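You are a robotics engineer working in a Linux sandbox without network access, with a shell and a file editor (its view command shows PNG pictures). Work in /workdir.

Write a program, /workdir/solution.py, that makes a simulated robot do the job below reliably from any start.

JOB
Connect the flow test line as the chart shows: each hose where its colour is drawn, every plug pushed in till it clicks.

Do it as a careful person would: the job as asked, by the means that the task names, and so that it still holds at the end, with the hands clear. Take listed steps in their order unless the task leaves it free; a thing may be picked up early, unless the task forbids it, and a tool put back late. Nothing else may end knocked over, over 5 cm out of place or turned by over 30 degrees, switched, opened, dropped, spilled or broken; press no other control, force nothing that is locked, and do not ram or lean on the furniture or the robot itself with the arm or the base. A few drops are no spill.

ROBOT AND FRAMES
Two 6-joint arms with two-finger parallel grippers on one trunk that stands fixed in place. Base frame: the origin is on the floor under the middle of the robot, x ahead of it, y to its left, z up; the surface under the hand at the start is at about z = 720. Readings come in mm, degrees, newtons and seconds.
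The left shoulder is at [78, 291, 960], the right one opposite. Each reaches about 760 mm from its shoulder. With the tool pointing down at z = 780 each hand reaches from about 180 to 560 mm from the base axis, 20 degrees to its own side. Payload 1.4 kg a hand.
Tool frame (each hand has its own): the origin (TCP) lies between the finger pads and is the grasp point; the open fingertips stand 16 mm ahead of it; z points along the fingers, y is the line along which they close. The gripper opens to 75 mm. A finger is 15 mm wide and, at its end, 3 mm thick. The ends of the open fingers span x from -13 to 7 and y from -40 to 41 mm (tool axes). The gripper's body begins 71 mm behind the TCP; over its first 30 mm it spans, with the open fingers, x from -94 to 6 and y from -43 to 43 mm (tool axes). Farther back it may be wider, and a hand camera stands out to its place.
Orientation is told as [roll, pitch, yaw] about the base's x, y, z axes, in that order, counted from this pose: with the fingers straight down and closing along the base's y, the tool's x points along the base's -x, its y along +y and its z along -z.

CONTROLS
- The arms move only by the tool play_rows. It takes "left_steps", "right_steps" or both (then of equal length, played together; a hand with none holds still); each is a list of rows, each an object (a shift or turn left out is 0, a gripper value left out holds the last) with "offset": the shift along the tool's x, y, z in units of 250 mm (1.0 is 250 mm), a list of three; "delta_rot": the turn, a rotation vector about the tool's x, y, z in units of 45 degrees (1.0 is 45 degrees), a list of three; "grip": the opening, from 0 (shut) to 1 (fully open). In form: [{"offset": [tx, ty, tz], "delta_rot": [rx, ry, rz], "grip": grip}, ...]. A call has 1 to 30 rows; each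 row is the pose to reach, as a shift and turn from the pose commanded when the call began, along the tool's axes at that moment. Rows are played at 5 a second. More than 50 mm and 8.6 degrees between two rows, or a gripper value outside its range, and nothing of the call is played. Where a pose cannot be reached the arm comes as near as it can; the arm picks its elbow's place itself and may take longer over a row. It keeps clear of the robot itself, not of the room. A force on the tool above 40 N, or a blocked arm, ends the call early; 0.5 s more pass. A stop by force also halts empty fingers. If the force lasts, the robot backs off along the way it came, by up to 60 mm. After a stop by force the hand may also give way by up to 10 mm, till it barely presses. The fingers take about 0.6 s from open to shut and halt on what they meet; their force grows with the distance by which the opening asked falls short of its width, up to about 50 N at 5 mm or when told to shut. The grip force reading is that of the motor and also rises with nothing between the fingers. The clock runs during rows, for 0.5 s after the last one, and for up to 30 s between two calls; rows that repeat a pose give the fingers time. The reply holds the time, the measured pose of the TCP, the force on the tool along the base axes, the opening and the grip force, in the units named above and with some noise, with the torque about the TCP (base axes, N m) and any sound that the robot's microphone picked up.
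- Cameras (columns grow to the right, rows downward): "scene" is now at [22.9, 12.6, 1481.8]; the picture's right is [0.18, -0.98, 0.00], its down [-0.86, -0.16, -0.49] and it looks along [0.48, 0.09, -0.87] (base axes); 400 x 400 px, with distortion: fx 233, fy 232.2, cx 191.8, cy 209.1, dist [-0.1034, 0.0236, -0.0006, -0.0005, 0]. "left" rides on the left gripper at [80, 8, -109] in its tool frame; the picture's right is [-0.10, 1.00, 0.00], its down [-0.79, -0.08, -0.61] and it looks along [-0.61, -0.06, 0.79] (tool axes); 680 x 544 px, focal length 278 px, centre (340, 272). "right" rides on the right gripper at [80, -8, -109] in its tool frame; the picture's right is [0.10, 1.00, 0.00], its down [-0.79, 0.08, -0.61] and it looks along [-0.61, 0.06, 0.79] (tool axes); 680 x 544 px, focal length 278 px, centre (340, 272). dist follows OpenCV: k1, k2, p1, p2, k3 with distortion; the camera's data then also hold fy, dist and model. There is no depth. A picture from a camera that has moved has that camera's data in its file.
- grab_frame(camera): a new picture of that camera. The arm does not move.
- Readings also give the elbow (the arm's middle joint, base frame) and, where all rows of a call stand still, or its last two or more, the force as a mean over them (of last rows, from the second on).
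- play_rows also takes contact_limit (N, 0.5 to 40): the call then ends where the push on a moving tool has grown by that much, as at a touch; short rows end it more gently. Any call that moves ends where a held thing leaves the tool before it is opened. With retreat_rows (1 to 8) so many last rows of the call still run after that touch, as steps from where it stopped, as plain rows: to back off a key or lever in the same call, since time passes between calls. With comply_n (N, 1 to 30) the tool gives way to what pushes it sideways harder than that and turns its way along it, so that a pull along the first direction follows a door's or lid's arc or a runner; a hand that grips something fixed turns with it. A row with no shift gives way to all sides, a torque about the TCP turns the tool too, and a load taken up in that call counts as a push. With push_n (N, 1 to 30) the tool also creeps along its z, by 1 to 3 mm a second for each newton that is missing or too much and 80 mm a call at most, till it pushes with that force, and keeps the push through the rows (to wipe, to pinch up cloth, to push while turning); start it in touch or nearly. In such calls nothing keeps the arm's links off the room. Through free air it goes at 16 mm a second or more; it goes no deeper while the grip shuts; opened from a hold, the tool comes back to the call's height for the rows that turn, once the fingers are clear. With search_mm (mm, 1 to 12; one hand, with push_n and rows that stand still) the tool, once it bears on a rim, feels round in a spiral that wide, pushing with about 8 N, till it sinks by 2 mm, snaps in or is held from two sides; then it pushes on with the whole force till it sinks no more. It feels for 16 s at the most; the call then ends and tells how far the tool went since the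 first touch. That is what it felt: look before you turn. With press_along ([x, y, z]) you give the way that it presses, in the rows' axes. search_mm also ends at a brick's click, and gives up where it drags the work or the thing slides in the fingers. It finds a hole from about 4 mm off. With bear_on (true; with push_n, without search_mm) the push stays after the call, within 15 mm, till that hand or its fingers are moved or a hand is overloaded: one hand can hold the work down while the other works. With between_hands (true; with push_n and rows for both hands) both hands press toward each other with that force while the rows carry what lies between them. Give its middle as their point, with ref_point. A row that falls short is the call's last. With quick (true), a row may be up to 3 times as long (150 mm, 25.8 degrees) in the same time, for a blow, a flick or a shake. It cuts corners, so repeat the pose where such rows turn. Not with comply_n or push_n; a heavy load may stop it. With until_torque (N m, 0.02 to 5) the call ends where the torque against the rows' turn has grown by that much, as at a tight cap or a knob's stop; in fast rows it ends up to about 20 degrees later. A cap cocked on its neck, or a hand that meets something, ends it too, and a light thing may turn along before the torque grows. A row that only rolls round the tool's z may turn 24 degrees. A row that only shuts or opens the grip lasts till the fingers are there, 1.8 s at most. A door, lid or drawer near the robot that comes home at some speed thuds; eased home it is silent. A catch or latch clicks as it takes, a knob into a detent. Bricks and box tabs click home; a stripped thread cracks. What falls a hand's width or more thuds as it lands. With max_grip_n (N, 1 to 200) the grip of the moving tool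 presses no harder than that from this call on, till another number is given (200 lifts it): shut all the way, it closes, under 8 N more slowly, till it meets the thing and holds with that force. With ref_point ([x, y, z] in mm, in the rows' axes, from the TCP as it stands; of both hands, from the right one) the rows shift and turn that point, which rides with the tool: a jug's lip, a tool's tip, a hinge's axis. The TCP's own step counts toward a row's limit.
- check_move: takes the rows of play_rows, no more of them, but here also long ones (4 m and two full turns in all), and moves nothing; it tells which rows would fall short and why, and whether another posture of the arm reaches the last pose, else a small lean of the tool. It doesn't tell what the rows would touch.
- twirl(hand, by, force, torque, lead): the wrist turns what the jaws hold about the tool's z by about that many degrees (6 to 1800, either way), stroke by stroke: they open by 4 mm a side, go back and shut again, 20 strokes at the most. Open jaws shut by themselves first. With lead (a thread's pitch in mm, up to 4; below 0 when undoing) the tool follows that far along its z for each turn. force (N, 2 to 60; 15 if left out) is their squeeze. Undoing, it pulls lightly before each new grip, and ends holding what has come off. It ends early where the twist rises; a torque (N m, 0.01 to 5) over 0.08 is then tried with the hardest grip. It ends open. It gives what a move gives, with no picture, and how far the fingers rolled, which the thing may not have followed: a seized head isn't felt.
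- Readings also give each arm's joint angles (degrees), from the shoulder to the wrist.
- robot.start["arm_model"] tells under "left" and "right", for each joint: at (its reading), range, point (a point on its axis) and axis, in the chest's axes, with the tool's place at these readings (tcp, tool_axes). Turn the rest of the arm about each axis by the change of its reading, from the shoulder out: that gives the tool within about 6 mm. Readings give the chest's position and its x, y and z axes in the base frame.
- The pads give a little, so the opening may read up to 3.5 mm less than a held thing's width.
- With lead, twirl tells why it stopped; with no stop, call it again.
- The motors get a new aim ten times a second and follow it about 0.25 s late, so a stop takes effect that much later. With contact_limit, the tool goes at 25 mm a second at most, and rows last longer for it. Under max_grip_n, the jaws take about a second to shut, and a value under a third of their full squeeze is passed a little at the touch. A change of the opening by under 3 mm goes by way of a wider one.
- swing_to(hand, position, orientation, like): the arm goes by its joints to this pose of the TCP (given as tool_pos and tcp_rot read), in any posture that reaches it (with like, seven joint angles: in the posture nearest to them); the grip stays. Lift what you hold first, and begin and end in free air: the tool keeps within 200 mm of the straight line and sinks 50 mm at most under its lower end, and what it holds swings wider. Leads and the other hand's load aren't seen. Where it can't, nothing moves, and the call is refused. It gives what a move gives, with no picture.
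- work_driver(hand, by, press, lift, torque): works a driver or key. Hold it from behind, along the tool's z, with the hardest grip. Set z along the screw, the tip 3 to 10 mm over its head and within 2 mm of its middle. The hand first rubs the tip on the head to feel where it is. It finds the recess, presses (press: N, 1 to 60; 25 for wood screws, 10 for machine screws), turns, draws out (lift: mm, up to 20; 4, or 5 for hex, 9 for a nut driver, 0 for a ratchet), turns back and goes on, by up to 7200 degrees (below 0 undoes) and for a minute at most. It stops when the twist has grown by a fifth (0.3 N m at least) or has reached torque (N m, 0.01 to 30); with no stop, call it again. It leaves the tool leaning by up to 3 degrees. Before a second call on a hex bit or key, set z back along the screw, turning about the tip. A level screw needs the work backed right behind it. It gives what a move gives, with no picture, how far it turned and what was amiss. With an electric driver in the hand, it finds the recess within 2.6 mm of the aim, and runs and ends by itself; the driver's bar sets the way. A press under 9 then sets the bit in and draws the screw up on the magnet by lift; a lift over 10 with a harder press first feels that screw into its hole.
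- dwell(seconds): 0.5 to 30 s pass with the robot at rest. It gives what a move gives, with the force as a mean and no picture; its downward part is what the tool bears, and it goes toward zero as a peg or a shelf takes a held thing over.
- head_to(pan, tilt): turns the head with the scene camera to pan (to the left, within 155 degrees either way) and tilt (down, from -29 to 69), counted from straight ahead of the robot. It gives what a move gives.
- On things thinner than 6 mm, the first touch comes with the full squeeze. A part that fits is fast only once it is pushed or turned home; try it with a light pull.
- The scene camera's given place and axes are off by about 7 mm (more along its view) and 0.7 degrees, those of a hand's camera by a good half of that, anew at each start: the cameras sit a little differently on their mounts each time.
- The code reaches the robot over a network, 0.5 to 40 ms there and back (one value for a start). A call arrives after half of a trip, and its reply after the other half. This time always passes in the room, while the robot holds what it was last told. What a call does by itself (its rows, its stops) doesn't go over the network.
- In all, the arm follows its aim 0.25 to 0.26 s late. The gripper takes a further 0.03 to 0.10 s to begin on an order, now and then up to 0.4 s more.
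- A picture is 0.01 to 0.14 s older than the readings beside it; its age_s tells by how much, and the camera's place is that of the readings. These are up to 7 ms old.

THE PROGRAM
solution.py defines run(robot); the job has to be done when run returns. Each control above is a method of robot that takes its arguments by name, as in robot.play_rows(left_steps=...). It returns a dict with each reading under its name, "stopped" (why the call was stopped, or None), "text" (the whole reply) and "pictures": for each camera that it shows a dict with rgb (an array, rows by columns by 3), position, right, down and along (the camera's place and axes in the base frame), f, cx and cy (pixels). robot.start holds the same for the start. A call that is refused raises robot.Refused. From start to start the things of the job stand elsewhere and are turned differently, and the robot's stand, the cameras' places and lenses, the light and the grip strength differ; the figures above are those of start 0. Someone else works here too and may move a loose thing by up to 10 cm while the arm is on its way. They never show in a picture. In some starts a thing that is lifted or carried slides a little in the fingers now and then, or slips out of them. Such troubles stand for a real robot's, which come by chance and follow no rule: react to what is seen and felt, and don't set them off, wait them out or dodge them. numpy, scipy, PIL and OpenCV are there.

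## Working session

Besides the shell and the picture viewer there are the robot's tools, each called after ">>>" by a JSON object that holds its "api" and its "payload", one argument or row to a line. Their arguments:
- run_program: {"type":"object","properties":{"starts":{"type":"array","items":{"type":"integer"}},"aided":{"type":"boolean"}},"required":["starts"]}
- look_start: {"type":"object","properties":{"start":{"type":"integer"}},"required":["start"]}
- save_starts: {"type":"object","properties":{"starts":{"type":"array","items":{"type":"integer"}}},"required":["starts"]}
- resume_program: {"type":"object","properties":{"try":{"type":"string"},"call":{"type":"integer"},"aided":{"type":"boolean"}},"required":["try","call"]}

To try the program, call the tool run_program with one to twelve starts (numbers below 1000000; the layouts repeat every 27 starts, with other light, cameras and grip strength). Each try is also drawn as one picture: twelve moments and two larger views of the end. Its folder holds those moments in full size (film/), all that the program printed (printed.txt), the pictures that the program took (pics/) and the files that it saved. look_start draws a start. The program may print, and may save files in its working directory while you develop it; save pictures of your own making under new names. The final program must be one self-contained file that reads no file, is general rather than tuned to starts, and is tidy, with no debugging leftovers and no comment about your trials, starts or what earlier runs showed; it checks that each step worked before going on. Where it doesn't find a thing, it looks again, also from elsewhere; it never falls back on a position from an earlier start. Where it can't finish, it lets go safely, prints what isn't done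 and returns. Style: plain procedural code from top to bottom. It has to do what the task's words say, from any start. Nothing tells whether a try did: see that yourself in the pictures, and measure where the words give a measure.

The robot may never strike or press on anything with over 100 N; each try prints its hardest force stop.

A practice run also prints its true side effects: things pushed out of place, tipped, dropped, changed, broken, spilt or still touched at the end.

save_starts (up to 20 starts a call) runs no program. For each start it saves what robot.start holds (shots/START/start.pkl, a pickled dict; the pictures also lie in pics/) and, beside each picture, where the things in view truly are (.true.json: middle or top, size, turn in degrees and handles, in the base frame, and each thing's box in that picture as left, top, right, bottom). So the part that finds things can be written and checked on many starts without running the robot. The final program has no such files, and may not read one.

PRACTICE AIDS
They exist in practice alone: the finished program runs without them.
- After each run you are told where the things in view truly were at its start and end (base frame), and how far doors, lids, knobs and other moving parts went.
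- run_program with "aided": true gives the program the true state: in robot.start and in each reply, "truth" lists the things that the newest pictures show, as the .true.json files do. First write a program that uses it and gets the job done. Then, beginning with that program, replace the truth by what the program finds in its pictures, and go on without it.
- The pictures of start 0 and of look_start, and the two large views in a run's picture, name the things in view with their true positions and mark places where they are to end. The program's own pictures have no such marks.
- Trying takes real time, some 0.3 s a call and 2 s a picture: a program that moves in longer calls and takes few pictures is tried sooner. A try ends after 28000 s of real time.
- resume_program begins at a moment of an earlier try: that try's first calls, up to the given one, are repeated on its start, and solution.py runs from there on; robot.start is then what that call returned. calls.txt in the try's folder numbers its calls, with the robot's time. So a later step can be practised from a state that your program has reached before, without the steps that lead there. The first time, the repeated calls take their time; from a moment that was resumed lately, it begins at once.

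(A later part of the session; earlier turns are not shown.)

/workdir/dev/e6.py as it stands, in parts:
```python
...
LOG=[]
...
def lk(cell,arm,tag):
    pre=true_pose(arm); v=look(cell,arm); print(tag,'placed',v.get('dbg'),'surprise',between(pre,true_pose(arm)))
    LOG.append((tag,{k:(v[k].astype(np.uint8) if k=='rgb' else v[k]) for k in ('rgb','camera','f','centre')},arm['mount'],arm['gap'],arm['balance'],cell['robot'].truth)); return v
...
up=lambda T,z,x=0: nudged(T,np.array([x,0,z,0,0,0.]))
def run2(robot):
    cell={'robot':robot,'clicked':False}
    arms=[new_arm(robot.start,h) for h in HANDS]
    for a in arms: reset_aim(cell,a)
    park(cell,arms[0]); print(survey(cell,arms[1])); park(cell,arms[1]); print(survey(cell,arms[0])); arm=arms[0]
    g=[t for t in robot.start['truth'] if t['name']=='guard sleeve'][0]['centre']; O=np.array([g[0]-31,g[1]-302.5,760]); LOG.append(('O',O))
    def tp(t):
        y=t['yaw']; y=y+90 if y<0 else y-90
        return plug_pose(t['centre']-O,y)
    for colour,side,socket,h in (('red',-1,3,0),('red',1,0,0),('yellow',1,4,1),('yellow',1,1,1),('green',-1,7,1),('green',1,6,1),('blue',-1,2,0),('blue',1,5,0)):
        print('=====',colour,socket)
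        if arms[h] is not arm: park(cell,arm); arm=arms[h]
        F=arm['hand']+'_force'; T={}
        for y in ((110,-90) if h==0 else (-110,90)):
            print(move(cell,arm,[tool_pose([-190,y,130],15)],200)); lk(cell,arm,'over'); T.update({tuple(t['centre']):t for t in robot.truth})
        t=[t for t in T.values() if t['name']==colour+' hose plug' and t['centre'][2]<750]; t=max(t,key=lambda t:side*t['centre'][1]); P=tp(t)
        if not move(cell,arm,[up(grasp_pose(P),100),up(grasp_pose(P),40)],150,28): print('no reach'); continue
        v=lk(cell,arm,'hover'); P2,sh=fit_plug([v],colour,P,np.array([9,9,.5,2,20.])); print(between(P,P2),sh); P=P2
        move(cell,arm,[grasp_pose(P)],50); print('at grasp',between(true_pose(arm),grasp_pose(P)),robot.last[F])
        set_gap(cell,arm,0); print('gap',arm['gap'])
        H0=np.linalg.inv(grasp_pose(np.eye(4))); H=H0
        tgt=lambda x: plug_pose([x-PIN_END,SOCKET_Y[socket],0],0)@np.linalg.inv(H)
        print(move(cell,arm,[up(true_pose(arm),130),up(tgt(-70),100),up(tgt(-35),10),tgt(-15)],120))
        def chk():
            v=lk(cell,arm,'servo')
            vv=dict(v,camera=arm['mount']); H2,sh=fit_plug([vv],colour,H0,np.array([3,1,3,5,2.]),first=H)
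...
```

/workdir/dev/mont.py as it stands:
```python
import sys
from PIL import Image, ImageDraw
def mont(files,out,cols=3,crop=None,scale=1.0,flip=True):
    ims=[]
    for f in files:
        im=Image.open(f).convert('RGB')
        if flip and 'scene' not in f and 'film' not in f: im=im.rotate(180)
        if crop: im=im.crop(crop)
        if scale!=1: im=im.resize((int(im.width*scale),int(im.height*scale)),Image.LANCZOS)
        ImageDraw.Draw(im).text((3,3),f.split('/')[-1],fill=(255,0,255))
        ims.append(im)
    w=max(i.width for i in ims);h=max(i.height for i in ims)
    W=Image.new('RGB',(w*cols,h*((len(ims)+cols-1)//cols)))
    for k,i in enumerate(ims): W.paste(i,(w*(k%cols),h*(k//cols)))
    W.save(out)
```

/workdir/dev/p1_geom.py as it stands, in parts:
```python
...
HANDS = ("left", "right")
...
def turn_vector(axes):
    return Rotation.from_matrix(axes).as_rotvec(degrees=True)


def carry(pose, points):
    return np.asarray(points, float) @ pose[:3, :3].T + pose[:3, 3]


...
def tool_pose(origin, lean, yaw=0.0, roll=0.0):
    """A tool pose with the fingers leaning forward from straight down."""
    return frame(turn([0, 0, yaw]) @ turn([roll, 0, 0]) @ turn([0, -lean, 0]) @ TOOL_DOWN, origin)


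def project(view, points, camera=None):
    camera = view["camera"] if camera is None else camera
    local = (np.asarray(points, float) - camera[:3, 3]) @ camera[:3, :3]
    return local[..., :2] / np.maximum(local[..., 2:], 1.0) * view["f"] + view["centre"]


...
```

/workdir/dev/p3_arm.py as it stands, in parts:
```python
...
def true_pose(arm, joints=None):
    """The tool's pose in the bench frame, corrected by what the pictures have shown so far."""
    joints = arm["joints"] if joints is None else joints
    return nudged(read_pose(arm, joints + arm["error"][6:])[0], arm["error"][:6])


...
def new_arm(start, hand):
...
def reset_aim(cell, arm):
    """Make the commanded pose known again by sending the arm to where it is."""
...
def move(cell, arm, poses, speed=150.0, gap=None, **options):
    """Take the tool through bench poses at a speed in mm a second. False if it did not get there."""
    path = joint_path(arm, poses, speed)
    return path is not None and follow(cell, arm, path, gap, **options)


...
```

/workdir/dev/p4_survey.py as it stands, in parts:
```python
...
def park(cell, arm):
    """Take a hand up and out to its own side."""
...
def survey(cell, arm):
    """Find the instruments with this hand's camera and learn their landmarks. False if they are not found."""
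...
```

View /workdir/pics/m.png

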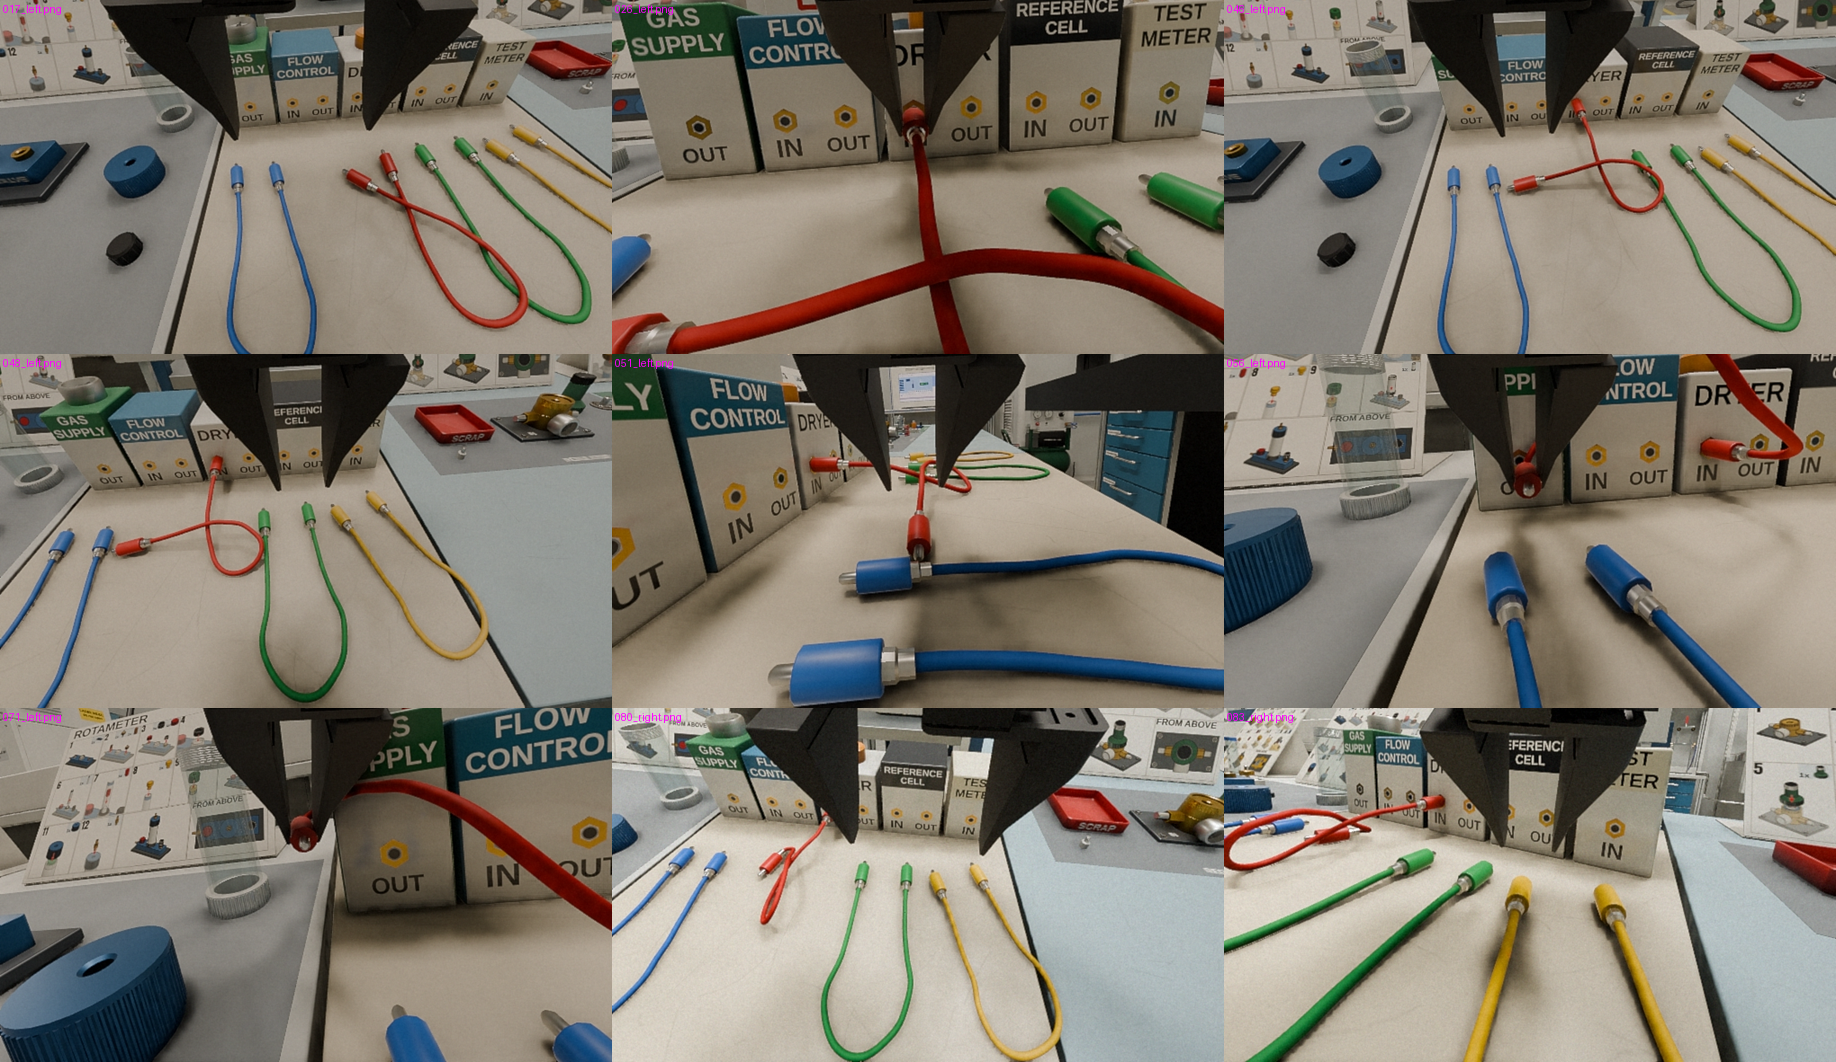

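```bash
cd /workdir; cat > dev/t12.py <<'E'
import pickle,sys
for p in ('p1_geom','p2_plugs','p3_arm','p4_survey'): exec(open('/workdir/dev/%s.py'%p).read())
np.set_printoptions(precision=1,suppress=True,linewidth=150)
L=pickle.load(open('runs/009_start0/log.pkl','rb'))
ims=[]
for i,l in enumerate(L):
    if l[0]=='hover':
        T=l[1]['camera']@np.linalg.inv(l[2]); print(i,T[:3,3],np.degrees(np.arctan2(T[1,2],T[0,2])).round(), l[1]['camera'][:3,3]); ims.append(l[1]['rgb'][::-1,::-1][150:])
ims=ims[4:]+[L[i][1]['rgb'][::-1,::-1][150:] for i in (24,25)]
cv2.imwrite('pics/m.png',cv2.resize(np.vstack([np.hstack(ims[:3]),np.hstack(ims[3:])])[...,::-1],None,fx=.8,fy=.8))
E
python3 dev/t12.py; grep -A26 'green 7' runs/009_start0/printed.txt | cut -c1-150
```

```text
3 [-113.6    7.1   20.5] 1.0 [-248.6   10.7   45. ]
8 [-113.4  117.8   18.2] -80.0 [-132.2  251.    45.8]
13 [-104.3 -146.1   15.6] 21.0 [-228.8 -202.8   46.5]
18 [-56.  -43.2  17.4] -23.0 [-185.1    2.8   46.9]
23 [ -91.2 -100.1   20.4] 5.0 [-226.8 -120.5   49.8]
28 [-62.4 -87.   23. ] 32.0 [-173.1 -170.8   42.6]
33 [-94.5 134.3  11.8] 11.0 [-228.7  111.5   29.6]
38 [-101.1  185.6   10.6] 6.0 [-236.2  174.    32. ]
===== green 7
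True
over placed (40, 40, 0.07) surprise [ 1.12  0.04  0.13 -0.2  -0.52 -0.77]
False
over placed (39, 39, 0.1) surprise [ 0.26  0.09  1.11  0.12 -0.11  0.19]
hover placed (45, 45, 0.07) surprise [ 2.72 -0.75  0.62 -0.09  0.18 -0.16]
[-0.53  0.76 -0.77 -0.09  1.05  0.12] [np.float64(0.8333333333333334)]
at grasp [-1.09  1.13 -0.38  0.12  0.27 -0.22] [0.3, -0.2, 1.8]
gap 13.3
True
servo placed (23, 23, 0.11) surprise [ 0.91 -1.84  0.32  0.03  0.02  0.15]
  held [ 0.45 -0.07  0.76  0.   -0.07 -0.1 ] [0.65] [ 0.19 -0.34] mid [ -38.02 -183.85    1.85] [(array([ -40. , -184.5,    2. ]), 91)]
  go -9 171.3 [-9.56 -0.15 -0.65] [ 0.03 -0.07] [-3.9, -1.0, 1.0]
  go -5 172.2 [-6.53 -0.23 -0.68] [-0.03 -0.32] [-3.8, -1.6, 0.7]
  go -2.5 173.2 [-2.21  1.67  0.03] [0.31 0.06] [-3.4, -0.2, 2.2]
  go -1 173.9 [-1.19 -0.91 -0.58] [0.02 0.05] [-3.2, -0.1, 2.6]
4 N 175.2 [ 5.07 -0.57  4.27] [-0.18  1.51] [-4.8, -0.7, -0.3]
8 N 176.1 [ 6.51 -1.47  5.68] [-0.24  1.87] [-9.7, -0.7, -1.9]
14 N 177.8 [ 6.2  -1.52  5.11] [-0.13  1.79] [-6.0, 1.1, 0.2]
18 N 180.2 [ 6.28 -1.61  5.02] [0.24 1.81] [-6.9, 0.0, 0.9]
22 N 182.9 [ 6.35 -1.78  5.15] [0.36 1.88] [-5.4, 0.6, -0.5]
26 N 186.1 [ 6.18 -1.86  4.76] [0.55 1.83] [-8.1, -2.0, -0.3]
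   !! play_rows ['stopped in row 10 (right hand): the arm was blocked; the commanded pose is now the measured one'] ["right joints allow a turn about 
30 N 188.5 [-9.12 -7.56 -3.09] [ 1.35 -2.3 ] [-5.9, -1.3, 0.5]
servo placed (24, 24, 0.11) surprise [-0.87  0.27 -0.56 -0.01  0.21  0.17]
  held [ 0.25 -0.05  0.89 -0.   -0.62 -0.07] [0.65] [ 1.57 -1.96] mid [ -33.2  -190.28   -2.63] [(array([ -34. , -191.5,   -2. ]), 89)]
pull 190.0 [-12.91  -9.89  -7.92] [ 1.4 -2.9] [0.8, 0.4, 1.4]
```

View /workdir/pics/m.png

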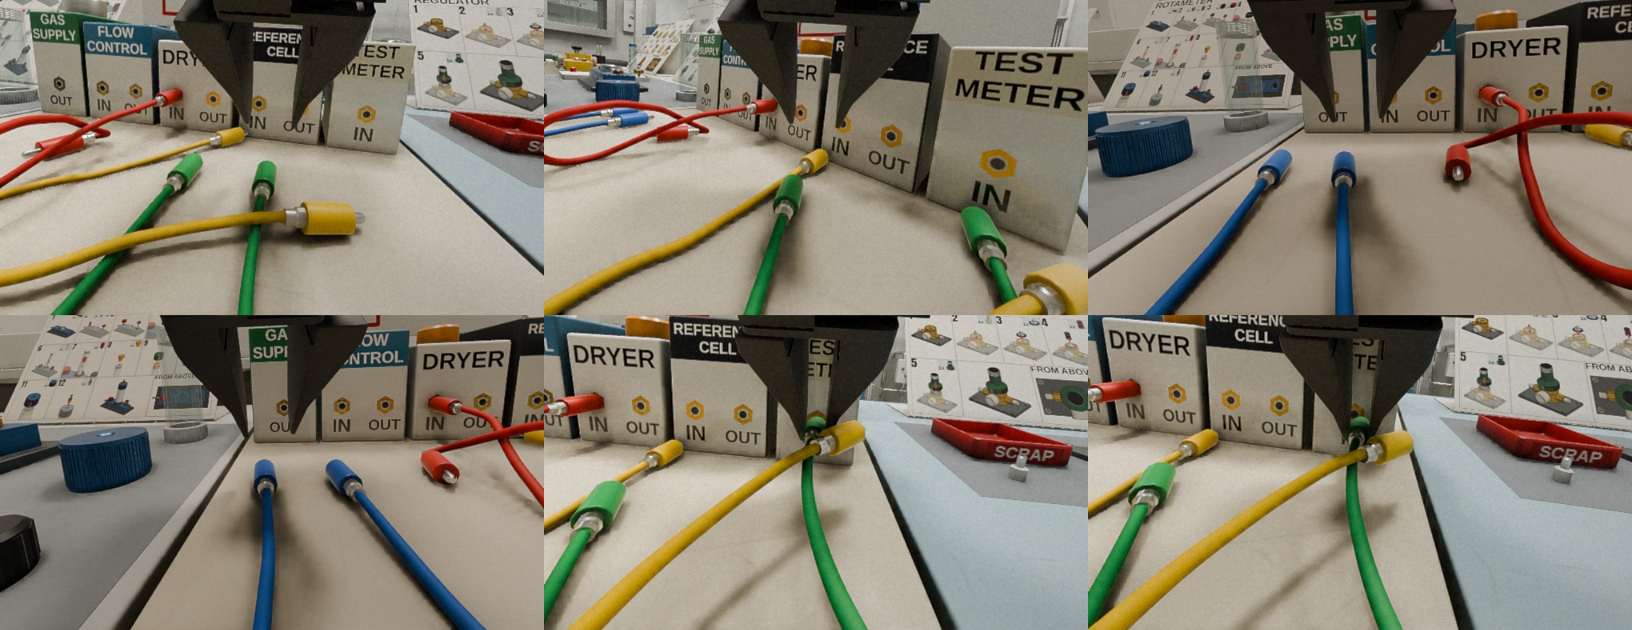

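```bash
cd /workdir; python3 - <<'E'
import json,glob,numpy as np
exec(open('dev/mont.py').read())
for s in range(27):
    T={}
    for f in glob.glob('shots/%d/pics/*.true.json'%s):
        for t in json.load(open(f))['things']: T[(t['name'],tuple(t['centre']))]=t
    g=[t for t in T.values() if t['name']=='guard sleeve']
    P=np.array([t['centre'] for t in T.values() if 'hose plug' in t['name']]); O=np.array(g[0]['centre'][:2])-(31,302.5) if g else np.zeros(2)
    print(s,O,len(P),'base x',P[:,0].min(),'bench x',(P[:,0]-O[0]).min(),(P[:,0]-O[0]).max(),'y',(P[:,1]-O[1]).min(),(P[:,1]-O[1]).max(),'z',P[:,2].max())
mont(['runs/004_start0/pics/044_right.png'],'pics/m.png',1,scale=1.6)
E
```

```text
0 [514.   77.5] 8 base x 397.0 bench x -117.0 -75.0 y -191.5 190.5 z 729.0
1 [464.   27.5] 8 base x 297.0 bench x -167.0 -65.0 y -118.5 107.5 z 728.0
2 [514.  -22.5] 8 base x 407.0 bench x -107.0 -76.0 y -208.5 162.5 z 729.0
3 [464.  -22.5] 8 base x 360.0 bench x -104.0 -39.0 y -201.5 180.5 z 727.0
4 [464.   27.5] 8 base x 342.0 bench x -122.0 -43.0 y -197.5 168.5 z 727.0
5 [514.   77.5] 8 base x 364.0 bench x -150.0 -58.0 y -192.5 114.5 z 729.0
6 [464.   27.5] 8 base x 323.0 bench x -141.0 -41.0 y -124.5 183.5 z 728.0
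7 [514.  -22.5] 8 base x 373.0 bench x -141.0 -42.0 y -207.5 163.5 z 727.0
8 [514.   77.5] 8 base x 405.0 bench x -109.0 -44.0 y -182.5 187.5 z 727.0
9 [464.   77.5] 8 base x 334.0 bench x -130.0 -45.0 y -189.5 161.5 z 727.0
10 [514.   77.5] 8 base x 336.0 bench x -178.0 -45.0 y -153.5 107.5 z 728.0
11 [464.   27.5] 8 base x 325.0 bench x -139.0 -43.0 y -168.5 156.5 z 728.0
12 [514.  -22.5] 8 base x 366.0 bench x -148.0 -43.0 y -178.5 180.5 z 727.0
13 [464.   27.5] 8 base x 352.0 bench x -112.0 -59.0 y -194.5 188.5 z 727.0
14 [514.  -22.5] 8 base x 379.0 bench x -135.0 -74.0 y -204.5 182.5 z 727.0
15 [514.  127.5] 8 base x 387.0 bench x -127.0 -40.0 y -186.5 185.5 z 727.0
16 [464.   77.5] 8 base x 343.0 bench x -121.0 -51.0 y -193.5 172.5 z 728.0
17 [514.  -22.5] 8 base x 416.0 bench x -98.0 -54.0 y -181.5 171.5 z 727.0
18 [464.   77.5] 8 base x 331.0 bench x -133.0 -45.0 y -201.5 185.5 z 727.0
19 [514.   27.5] 8 base x 386.0 bench x -128.0 -19.0 y -181.5 177.5 z 728.0
20 [0. 0.] 8 base x 392.0 bench x 392.0 492.0 y -267.0 88.0 z 727.0
21 [464.  -72.5] 8 base x 301.0 bench x -163.0 -40.0 y -175.5 174.5 z 728.0
22 [514.   27.5] 8 base x 384.0 bench x -130.0 -98.0 y -198.5 157.5 z 727.0
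23 [0. 0.] 8 base x 391.0 bench x 391.0 447.0 y -227.0 158.0 z 729.0
24 [464.   77.5] 8 base x 308.0 bench x -156.0 -64.0 y -201.5 104.5 z 728.0
25 [464.   77.5] 8 base x 342.0 bench x -122.0 -34.0 y -191.5 118.5 z 728.0
26 [464.   77.5] 8 base x 316.0 bench x -148.0 -39.0 y -195.5 186.5 z 727.0
```

View /workdir/pics/m.png

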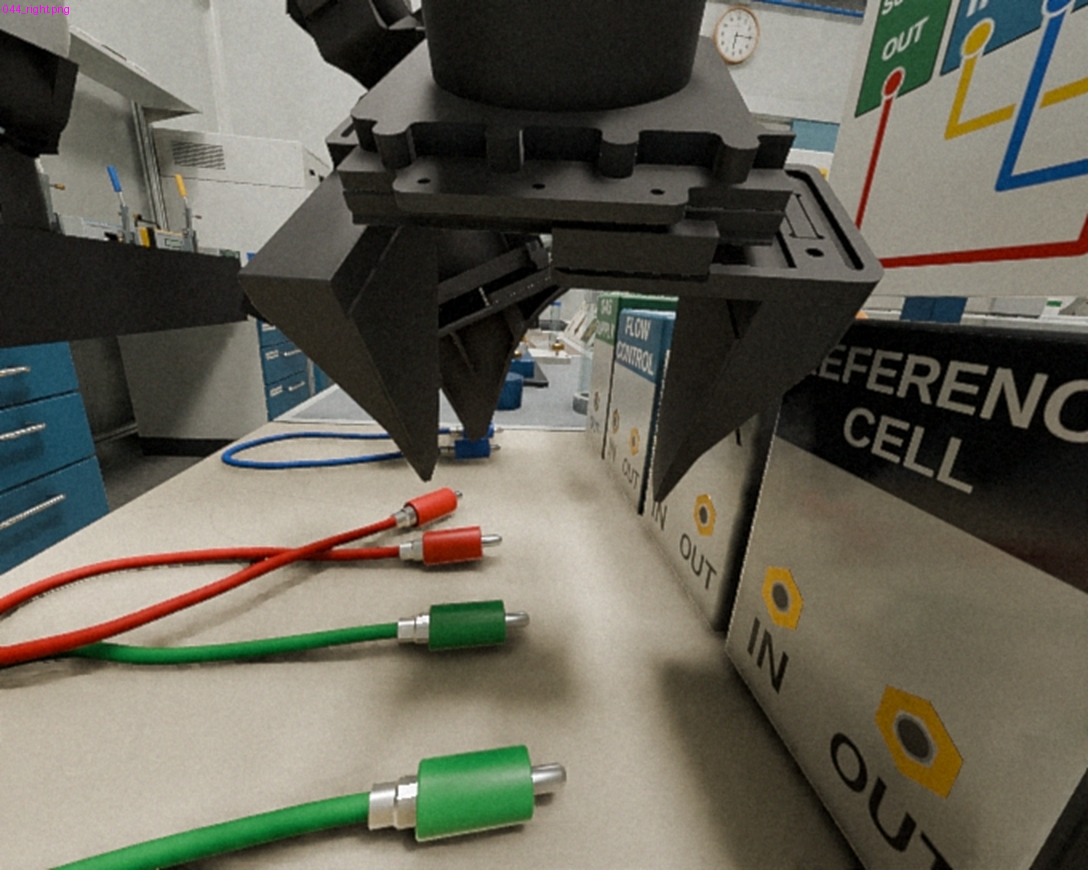

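```bash
cd /workdir; python3 - <<'E'
s=open('dev/e6.py').read()
a=s.index("def run2")
s=s[:a]+'''
def run2(robot):
    cell={'robot':robot,'clicked':False}
    arms=[new_arm(robot.start,h) for h in HANDS]
    for a in arms: reset_aim(cell,a)
    park(cell,arms[0]); print(survey(cell,arms[1])); park(cell,arms[1]); print(survey(cell,arms[0])); arm=arms[0]
    LOG.append(('truth',robot.start['truth']))
    move(cell,arm,[tool_pose([-70,0,270],64)]); lk(cell,arm,'chart')
    for a,s in zip(arms,(1,-1)):
        print(move(cell,a,[tool_pose([-170,120*s,150],15)],200)); lk(cell,a,'over')
    if min(t['centre'][0] for t in robot.start['truth'] if 'plug' in t['name'])<300:
        B=lambda a,p: np.array(p)+a['error'][:3]
        print(move(cell,arms[1],[tool_pose(B(arms[1],[400,-50,880]),42)],200,26), move(cell,arm,[tool_pose(B(arm,[330,120,1010]),60,-90)],200)); lk(cell,arm,'side'); LOG.append(('other',true_pose(arms[1])))
        park(cell,arms[1]); move(cell,arm,[tool_pose(B(arm,[380,100,850]),42)],200)
        for y,z,yaw in ((100,735,0),(100,790,0),(100,840,0),(0,735,0),(250,735,0),(250,800,0)):
            steps=[np.linalg.inv(arm['aim'])@tool_pose([x,y,z],42,yaw) for x in range(360,220,-15)]
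            r=robot.r.check_move(left_steps=[{"offset": (s[:3, 3] / 250).tolist(), "delta_rot": (turn_vector(s[:3, :3]) / 45).tolist()} for s in steps]); print(y,z,list(r),r['text'][:330])
'''
open('dev/e7.py','w').write(s)
E
cat dev/p1_geom.py dev/p2_plugs.py dev/p3_arm.py dev/p4_survey.py dev/e7.py > solution.py
```

```text
(no output)
```

>>> {"api": "run_program", "payload": {
  "starts": [1,7,23,19],
  "aided": true
}}

```text
start 1: the program ran to its end; ended at 32 s after 29 calls; force stops 0; side effects: none; picture: runs/010_start1/film.png
truly, at the start (base frame, mm): red hose middle [287.0, 70.0, 725.0]; red hose plug middle [372.0, 100.0, 727.0], turned -69.0 degrees; red hose plug middle [391.0, 47.0, 727.0], turned -70.0 degrees; yellow hose middle [206.0, -56.0, 725.0]; yellow hose plug middle [309.0, -32.0, 727.0], turned -92.0 degrees; yellow hose plug middle [305.0, -91.0, 728.0], turned -95.0 degrees; blue hose middle [197.0, 107.0, 725.0]; blue hose plug middle [299.0, 135.0, 727.0], turned -90.0 degrees; blue hose plug middle [297.0, 77.0, 728.0], turned -93.0 degrees; green hose middle [295.0, -77.0, 724.0]; green hose plug middle [388.0, -31.0, 727.0], turned -79.0 degrees; green hose plug middle [399.0, -86.0, 727.0], turned -79.0 degrees; valve knob middle [295.0, 315.0, 730.0], turned -90.0 degrees; rotameter head middle [385.0, 340.0, 737.0], turned -90.0 degrees; guard sleeve middle [495.0, 330.0, 785.0], turned -90.0 degrees; poppet middle [475.0, -335.0, 731.0], turned -90.0 degrees
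truly, at the end (base frame, mm): red hose middle [287.0, 70.0, 725.0]; red hose plug middle [372.0, 100.0, 727.0], turned -69.0 degrees; red hose plug middle [391.0, 47.0, 727.0], turned -70.0 degrees; yellow hose middle [206.0, -56.0, 725.0]; yellow hose plug middle [309.0, -32.0, 727.0], turned -92.0 degrees; yellow hose plug middle [305.0, -91.0, 728.0], turned -95.0 degrees; blue hose middle [197.0, 107.0, 725.0]; blue hose plug middle [297.0, 77.0, 728.0], turned -93.0 degrees; green hose middle [295.0, -77.0, 724.0]; green hose plug middle [388.0, -31.0, 727.0], turned -79.0 degrees; green hose plug middle [399.0, -86.0, 727.0], turned -79.0 degrees; valve knob middle [295.0, 315.0, 730.0], turned -90.0 degrees; rotameter head middle [385.0, 340.0, 737.0], turned -90.0 degrees; guard sleeve middle [495.0, 330.0, 785.0], turned -90.0 degrees; poppet middle [475.0, -335.0, 731.0], turned -90.0 degrees; scrap tray middle [570.0, -370.0, 732.0], turned -90.0 degrees
True
True
chart placed None surprise [0. 0. 0. 0. 0. 0.]
True
over placed (46, 46, 0.08) surprise [ 0.59 -1.67 -0.11 -0.39 -0.58  0.87]
True
over placed (48, 48, 0.09) surprise [ 1.41  4.02  2.23  0.18 -0.22 -0.51]
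True True
side placed None surprise [0. 0. 0. 0. 0. 0.]
100 735 ['stopped', 'text', 'left hand would fall short', 'truth', 'pictures'] left hand would fall short: row 6, 7, 8, 9, 10 (row 6: the arm would meet the robot's body; short by 5.0 mm and 0.0 degrees; no clear posture reaches the last pose from here)
100 790 ['stopped', 'text', 'left hand would fall short', 'truth', 'pictures'] left hand would fall short: row 4, 5, 6, 7, 8, 9, 10 (row 4: the arm would meet the robot's body; short by 6.0 mm and 0.0 degrees; no clear posture reaches the last pose from here; it does with the tool turned by [0.0, 30.0, 0.0] degrees about the base axes)
100 840 ['stopped', 'text', 'left hand would fall short', 'truth', 'pictures'] left hand would fall short: row 5, 6, 7, 8, 9, 10 (row 5: the arm would meet the robot's body; short by 4.0 mm and 0.0 degrees; no clear posture reaches the last pose from here; it does with the tool turned by [-8.0, 11.0, -7.0] degrees about the base axes)
0 735 ['stopped', 'text', 'left hand would fall short', 'truth', 'pictures'] left hand would fall short: row 6, 7, 8, 9, 10 (row 6: the arm would meet the robot's body; short by 5.0 mm and 0.0 degrees; no clear posture reaches the last pose from here)
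250 735 ['stopped', 'text', 'left hand would fall short', 'truth', 'pictures'] left hand would fall short: row 6, 7, 8, 9, 10 (row 6: the arm would meet the robot's body; short by 5.0 mm and 0.0 degrees; no clear posture reaches the last pose from here)
250 800 ['stopped', 'text', 'left hand would fall short', 'truth', 'pictures'] left hand would fall short: row 4, 5, 6, 7, 8, 9, 10 (row 4: the arm would meet the robot's body; short by 7.0 mm and 0.0 degrees; no clear posture reaches the last pose from here; it does with the tool turned by [0.0, 30.0, 0.0] degrees about the base axes)

start 7: the program ran to its end; ended at 23 s after 18 calls; force stops 0; side effects: none; picture: runs/010_start7/film.png
truly, at the start (base frame, mm): red hose middle [355.0, 10.0, 724.0]; red hose plug middle [448.0, 64.0, 727.0], turned -74.0 degrees; red hose plug middle [456.0, 8.0, 727.0], turned -73.0 degrees; yellow hose middle [370.0, -204.0, 724.0]; yellow hose plug middle [470.0, -174.0, 727.0], turned -89.0 degrees; yellow hose plug middle [472.0, -230.0, 727.0], turned -89.0 degrees; blue hose middle [275.0, 120.0, 724.0]; blue hose plug middle [377.0, 141.0, 727.0], turned -94.0 degrees; blue hose plug middle [373.0, 86.0, 727.0], turned -94.0 degrees; green hose middle [305.0, -67.0, 724.0]; green hose plug middle [403.0, -67.0, 727.0], turned -104.0 degrees; green hose plug middle [406.0, -86.0, 727.0], turned -88.0 degrees; valve knob middle [345.0, 265.0, 730.0], turned -90.0 degrees; rotameter head middle [435.0, 290.0, 737.0], turned -90.0 degrees; guard sleeve middle [545.0, 280.0, 785.0], turned -90.0 degrees; poppet middle [525.0, -385.0, 731.0], turned -90.0 degrees
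truly, at the end (base frame, mm): red hose middle [355.0, 10.0, 724.0]; red hose plug middle [448.0, 64.0, 727.0], turned -74.0 degrees; red hose plug middle [456.0, 8.0, 727.0], turned -73.0 degrees; yellow hose middle [370.0, -204.0, 724.0]; yellow hose plug middle [470.0, -174.0, 727.0], turned -89.0 degrees; yellow hose plug middle [472.0, -230.0, 727.0], turned -89.0 degrees; blue hose middle [275.0, 120.0, 724.0]; blue hose plug middle [377.0, 141.0, 727.0], turned -94.0 degrees; blue hose plug middle [373.0, 86.0, 727.0], turned -94.0 degrees; green hose middle [305.0, -67.0, 724.0]; green hose plug middle [403.0, -67.0, 727.0], turned -104.0 degrees; green hose plug middle [406.0, -86.0, 727.0], turned -88.0 degrees; valve knob middle [345.0, 265.0, 730.0], turned -90.0 degrees; rotameter head middle [435.0, 290.0, 737.0], turned -90.0 degrees; guard sleeve middle [545.0, 280.0, 785.0], turned -90.0 degrees; poppet middle [525.0, -385.0, 731.0], turned -90.0 degrees
True
True
chart placed None surprise [0. 0. 0. 0. 0. 0.]
True
over placed (50, 49, 0.09) surprise [ 2.52 -0.95  0.42  0.43 -0.23  0.59]
True
over placed (46, 46, 0.11) surprise [-2.72  1.37  3.09 -0.02 -0.17 -1.02]

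start 23: the program ran to its end; ended at 21 s after 18 calls; force stops 0; side effects: none; picture: runs/010_start23/film.png
truly, at the start (base frame, mm): red hose middle [345.0, -19.0, 724.0]; red hose plug middle [433.0, 39.0, 727.0], turned -72.0 degrees; red hose plug middle [447.0, -14.0, 727.0], turned -71.0 degrees; yellow hose middle [301.0, -173.0, 724.0]; yellow hose plug middle [406.0, -172.0, 727.0], turned -105.0 degrees; yellow hose plug middle [391.0, -227.0, 727.0], turned -105.0 degrees; blue hose middle [343.0, 130.0, 724.0]; blue hose plug middle [444.0, 158.0, 727.0], turned -90.0 degrees; blue hose plug middle [444.0, 102.0, 727.0], turned -90.0 degrees; green hose middle [320.0, -143.0, 729.0]; green hose plug middle [415.0, -125.0, 728.0], turned 112.0 degrees; green hose plug middle [417.0, -149.0, 729.0], turned 75.0 degrees; seal hood middle [345.0, 420.0, 730.0], turned -90.0 degrees; float rest middle [350.0, 495.0, 732.0], turned -90.0 degrees; rotameter foot middle [460.0, 496.0, 745.0], turned -90.0 degrees; valve knob middle [345.0, 265.0, 730.0], turned -90.0 degrees
truly, at the end (base frame, mm): red hose middle [345.0, -19.0, 724.0]; red hose plug middle [433.0, 39.0, 727.0], turned -72.0 degrees; red hose plug middle [447.0, -14.0, 727.0], turned -71.0 degrees; yellow hose middle [301.0, -173.0, 724.0]; yellow hose plug middle [406.0, -172.0, 727.0], turned -105.0 degrees; yellow hose plug middle [391.0, -227.0, 727.0], turned -105.0 degrees; blue hose middle [343.0, 130.0, 724.0]; blue hose plug middle [444.0, 158.0, 727.0], turned -90.0 degrees; blue hose plug middle [444.0, 102.0, 727.0], turned -90.0 degrees; green hose middle [320.0, -143.0, 729.0]; green hose plug middle [415.0, -125.0, 728.0], turned 112.0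 degrees; green hose plug middle [417.0, -149.0, 729.0], turned 75.0 degrees; valve knob middle [345.0, 265.0, 730.0], turned -90.0 degrees; rotameter head middle [435.0, 290.0, 737.0], turned -90.0 degrees; guard sleeve middle [545.0, 280.0, 785.0], turned -90.0 degrees; poppet middle [525.0, -385.0, 731.0], turned -90.0 degrees
True
True
chart placed None surprise [0. 0. 0. 0. 0. 0.]
True
over placed (48, 47, 0.09) surprise [ 1.43 -3.74  3.22 -0.59 -0.27  0.99]
True
over placed (47, 47, 0.11) surprise [ 1.02  0.21  2.58 -0.55 -0.02 -0.67]

start 19: the program ran to its end; ended at 22 s after 18 calls; force stops 0; side effects: none; picture: runs/010_start19/film.png
truly, at the start (base frame, mm): red hose middle [336.0, 28.0, 725.0]; red hose plug middle [431.0, 84.0, 727.0], turned -75.0 degrees; red hose plug middle [439.0, 0.0, 727.0], turned -88.0 degrees; yellow hose middle [349.0, -76.0, 724.0]; yellow hose plug middle [449.0, -106.0, 727.0], turned -122.0 degrees; yellow hose plug middle [419.0, -154.0, 727.0], turned -123.0 degrees; blue hose middle [395.0, 233.0, 724.0]; blue hose plug middle [495.0, 205.0, 727.0], turned -121.0 degrees; blue hose plug middle [467.0, 158.0, 727.0], turned -121.0 degrees; green hose middle [293.0, -33.0, 726.0]; green hose plug middle [386.0, 24.0, 727.0], turned -73.0 degrees; green hose plug middle [396.0, -48.0, 728.0], turned -80.0 degrees; valve knob middle [345.0, 315.0, 730.0], turned -90.0 degrees; rotameter head middle [435.0, 340.0, 737.0], turned -90.0 degrees; guard sleeve middle [545.0, 330.0, 785.0], turned -90.0 degrees; poppet middle [525.0, -335.0, 731.0], turned -90.0 degrees
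truly, at the end (base frame, mm): red hose middle [336.0, 28.0, 725.0]; red hose plug middle [431.0, 84.0, 727.0], turned -75.0 degrees; red hose plug middle [439.0, 0.0, 727.0], turned -88.0 degrees; yellow hose middle [349.0, -76.0, 724.0]; yellow hose plug middle [449.0, -106.0, 727.0], turned -122.0 degrees; yellow hose plug middle [419.0, -154.0, 727.0], turned -123.0 degrees; blue hose middle [395.0, 233.0, 724.0]; blue hose plug middle [495.0, 205.0, 727.0], turned -121.0 degrees; blue hose plug middle [467.0, 158.0, 727.0], turned -121.0 degrees; green hose middle [293.0, -33.0, 726.0]; green hose plug middle [386.0, 24.0, 727.0], turned -73.0 degrees; green hose plug middle [396.0, -48.0, 728.0], turned -80.0 degrees; valve knob middle [345.0, 315.0, 730.0], turned -90.0 degrees; rotameter head middle [435.0, 340.0, 737.0], turned -90.0 degrees; guard sleeve middle [545.0, 330.0, 785.0], turned -90.0 degrees; poppet middle [525.0, -335.0, 731.0], turned -90.0 degrees
True
True
chart placed None surprise [0. 0. 0. 0. 0. 0.]
True
over placed (48, 47, 0.09) surprise [-0.22 -1.36  1.43 -0.88 -0.33 -2.06]
True
over placed (48, 48, 0.12) surprise [ 1.31  0.75  1.84 -0.51 -0.   -0.36]
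```

```bash
cd /workdir; cat > dev/t12.py <<'E'
import pickle,sys
for p in ('p1_geom','p2_plugs','p3_arm','p4_survey'): exec(open('/workdir/dev/%s.py'%p).read())
np.set_printoptions(precision=1,suppress=True,linewidth=150)
L=pickle.load(open('runs/010_start1/log.pkl','rb')); L2=pickle.load(open('runs/010_start23/log.pkl','rb'))
T=[l for l in L if l[0]=='other'][0][1]; v=[l for l in L if l[0]=='side'][0][1]
for x in range(-100,141,20):
    for z in range(-260,21,20):
        p=project(v,carry(T,[x,0,z])); cv2.circle(v['rgb'],tuple(p.astype(int).tolist()),1 if (x%100 or z%100) else 3,(255,0,255),-1)
ims=[l[1]['rgb'][::-1,::-1] for l in L+L2[2:] if l[0] in('chart','over','side')]
cv2.imwrite('pics/m.png',cv2.resize(np.vstack([np.hstack(ims[:3]),np.hstack(ims[3:])])[...,::-1],None,fx=.9,fy=.9))
E
python3 dev/t12.py
```

```text
(no output)
```

View /workdir/pics/m.png

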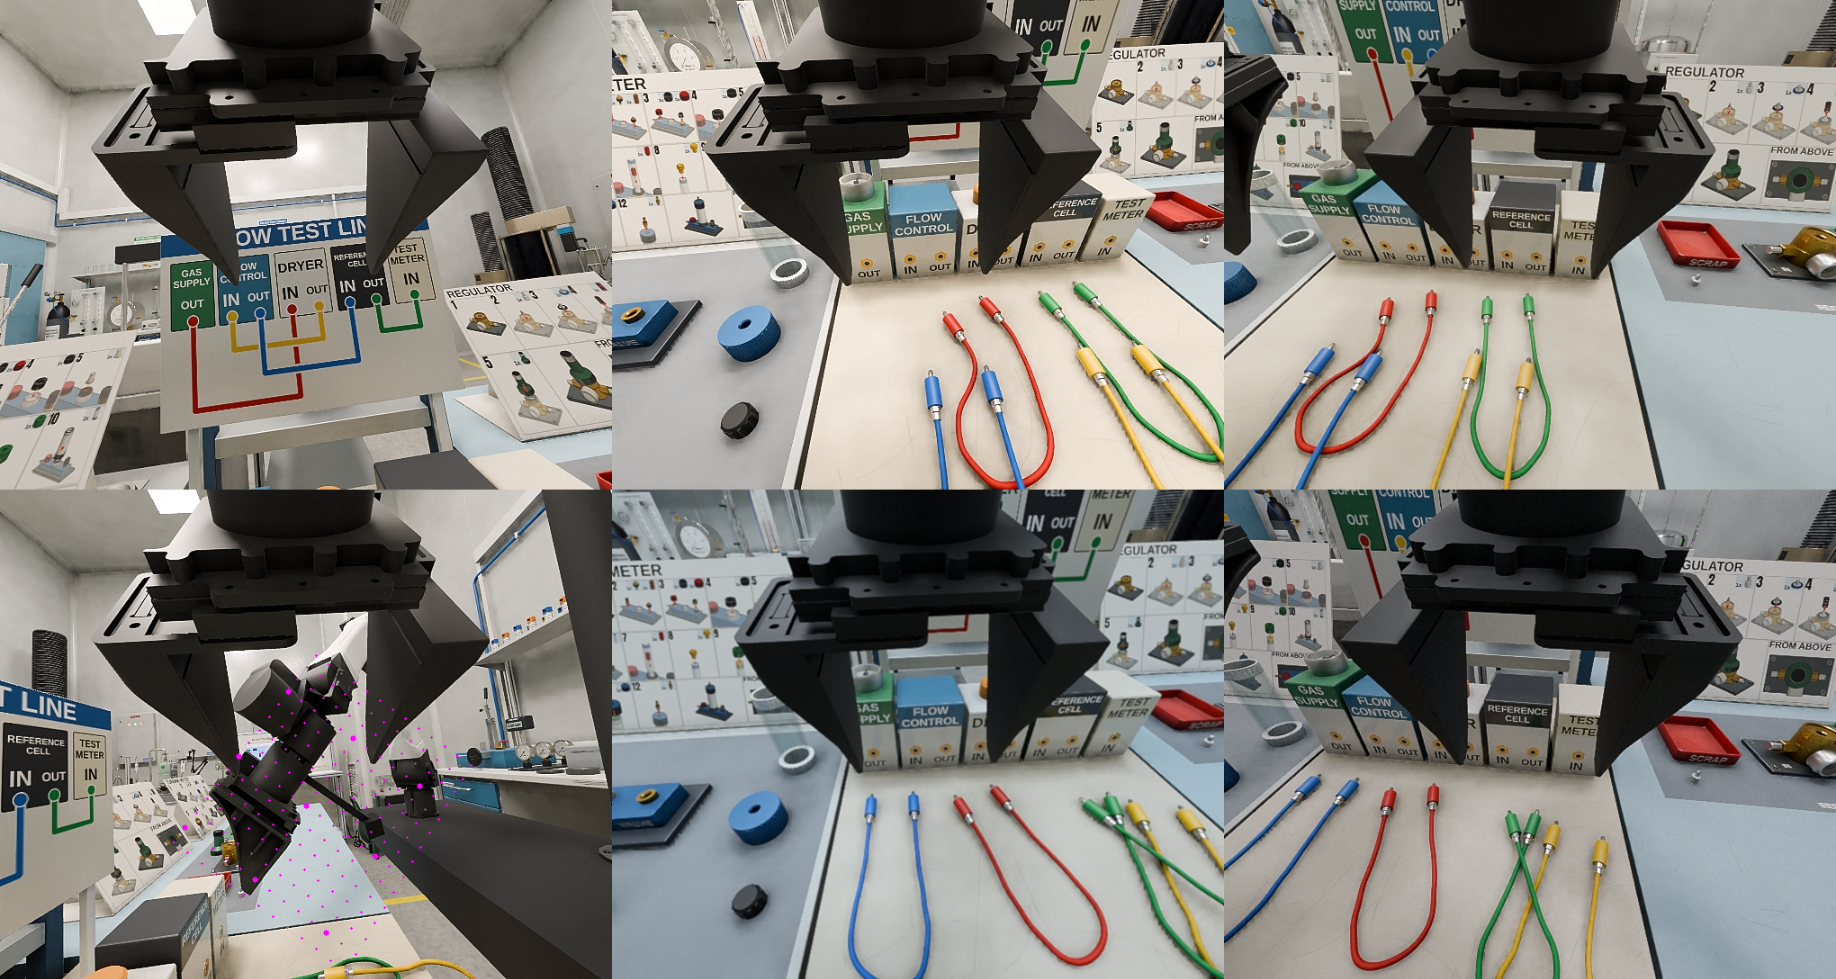

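```bash
cd /workdir; ls runs; cat dev/p2_plugs.py | sed -n 1,45p; sed -n '/^def follow/,/^def move/p' dev/p3_arm.py
```

```text
002_start1
004_start0
005_start0
006_start0
006_start4
007_start0
008_start0
009_start0
010_start1
010_start19
010_start23
010_start7


# ---------------------------------------------------------------- plugs and hoses

# A plug's own frame lies in the middle of its coloured sleeve, with x toward the pin.
COLOURS = ("red", "yellow", "green", "blue")
SLEEVE_RADIUS = 7.2
SLEEVE_HALF = 12.7
PIN_END = 23.0
NUT_END = -23.0
LYING_Z = TABLE_Z + 7.5

# A finger's outline in the tool's x and z, with its thickness there; the first point is its lowest corner.
FINGER = np.array([(6.5, 15.5, 3), (-3.5, 15.5, 3), (7, -4, 8), (-24, -7, 8), (9, -61, 30), (-44, -28, 18)])


def add_colours(view, balance):
    """Give a view each hose colour's strength per pixel, and a mask of that colour."""
    red, green, blue = np.moveaxis(cv2.GaussianBlur(view["rgb"] * balance, (0, 0), 0.7), 2, 0)
    strengths = (red - 1.5 * green + 0.5 * np.minimum(blue, green), np.minimum(red, green) - blue,
                 green - np.maximum(red, blue), blue - (np.maximum(red, green) + red) / 2)
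    level = np.maximum(np.maximum(red, green), blue) + 25
    view["strength"] = {colour: np.maximum(strength, 0) for colour, strength in zip(COLOURS, strengths)}
    view["purity"] = {colour: strength / level for colour, strength in view["strength"].items()}
    view["mask"] = {colour: (purity > 0.2).astype(np.float32) for colour, purity in view["purity"].items()}


def finger_mask(view, mount, gap):
    """The pixels that the hand's own fingers and body hide."""
    mask = np.zeros(view["grey"].shape, np.uint8)
    for side in (1, -1):
        for part in (FINGER[:4], FINGER[2:]):
            points = [(x, side * (gap / 2 + y), z) for x, z, thickness in part for y in (0, thickness)]
            cv2.fillConvexPoly(mask, cv2.convexHull(np.round(project(view, points, mount)).astype(np.int32)), 1)
    body = [(x, y * (45 + gap / 3), z) for x in (6, -94) for y in (1, -1) for z in (-58, -130)]
    cv2.fillConvexPoly(mask, cv2.convexHull(project(view, body, mount).astype(np.int32)), 1)
    return cv2.dilate(mask, np.ones((3, 3), np.uint8)).astype(np.float32)


def plug_pose(middle, yaw, rise=0.0):
    return frame(turn([0, 0, yaw]) @ turn([0, -rise, 0]), middle)


def heading(plug):
    """A plug's yaw, and how far its pin points upward (degrees)."""
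def follow(cell, arm, path, gap=None, **options):
    """Drive along a joint path, leading each joint by its friction, and learn that friction anew."""
    aims, mark, way = [], arm["joints"].copy(), np.zeros(6)
    for joints in path:
        moving = np.abs(joints - mark) > 0.04
        way[moving], mark[moving] = np.sign(joints - mark)[moving], joints[moving]
        aim = joints + np.where(way > 0, arm["lag"][1], np.where(way < 0, arm["lag"][-1], 0.0))
        aim[0] += way[0] * BASE_PLAY if way[0] else -arm["play"]
        aims.append(aim)
    before = arm["joints"]
    done = play(cell, arm, aims, gap, **options)
    lately = (arm["joints"] - ([before] + path)[max(len(path) - 3, 0)]) * way
    if lately[0] > 2 * BASE_PLAY:
        arm["play"] = -way[0] * BASE_PLAY
        arm["joints"][0] = arm["motors"][0] + arm["play"]
    for side, lag in arm["lag"].items():
        lag += 0.6 * (path[-1] - arm["joints"]) * (way == side) * done
        np.clip(lag, side * FRICTION - 0.8, side * FRICTION + 0.8, out=lag)
    return done


def move(cell, arm, poses, speed=150.0, gap=None, **options):
```

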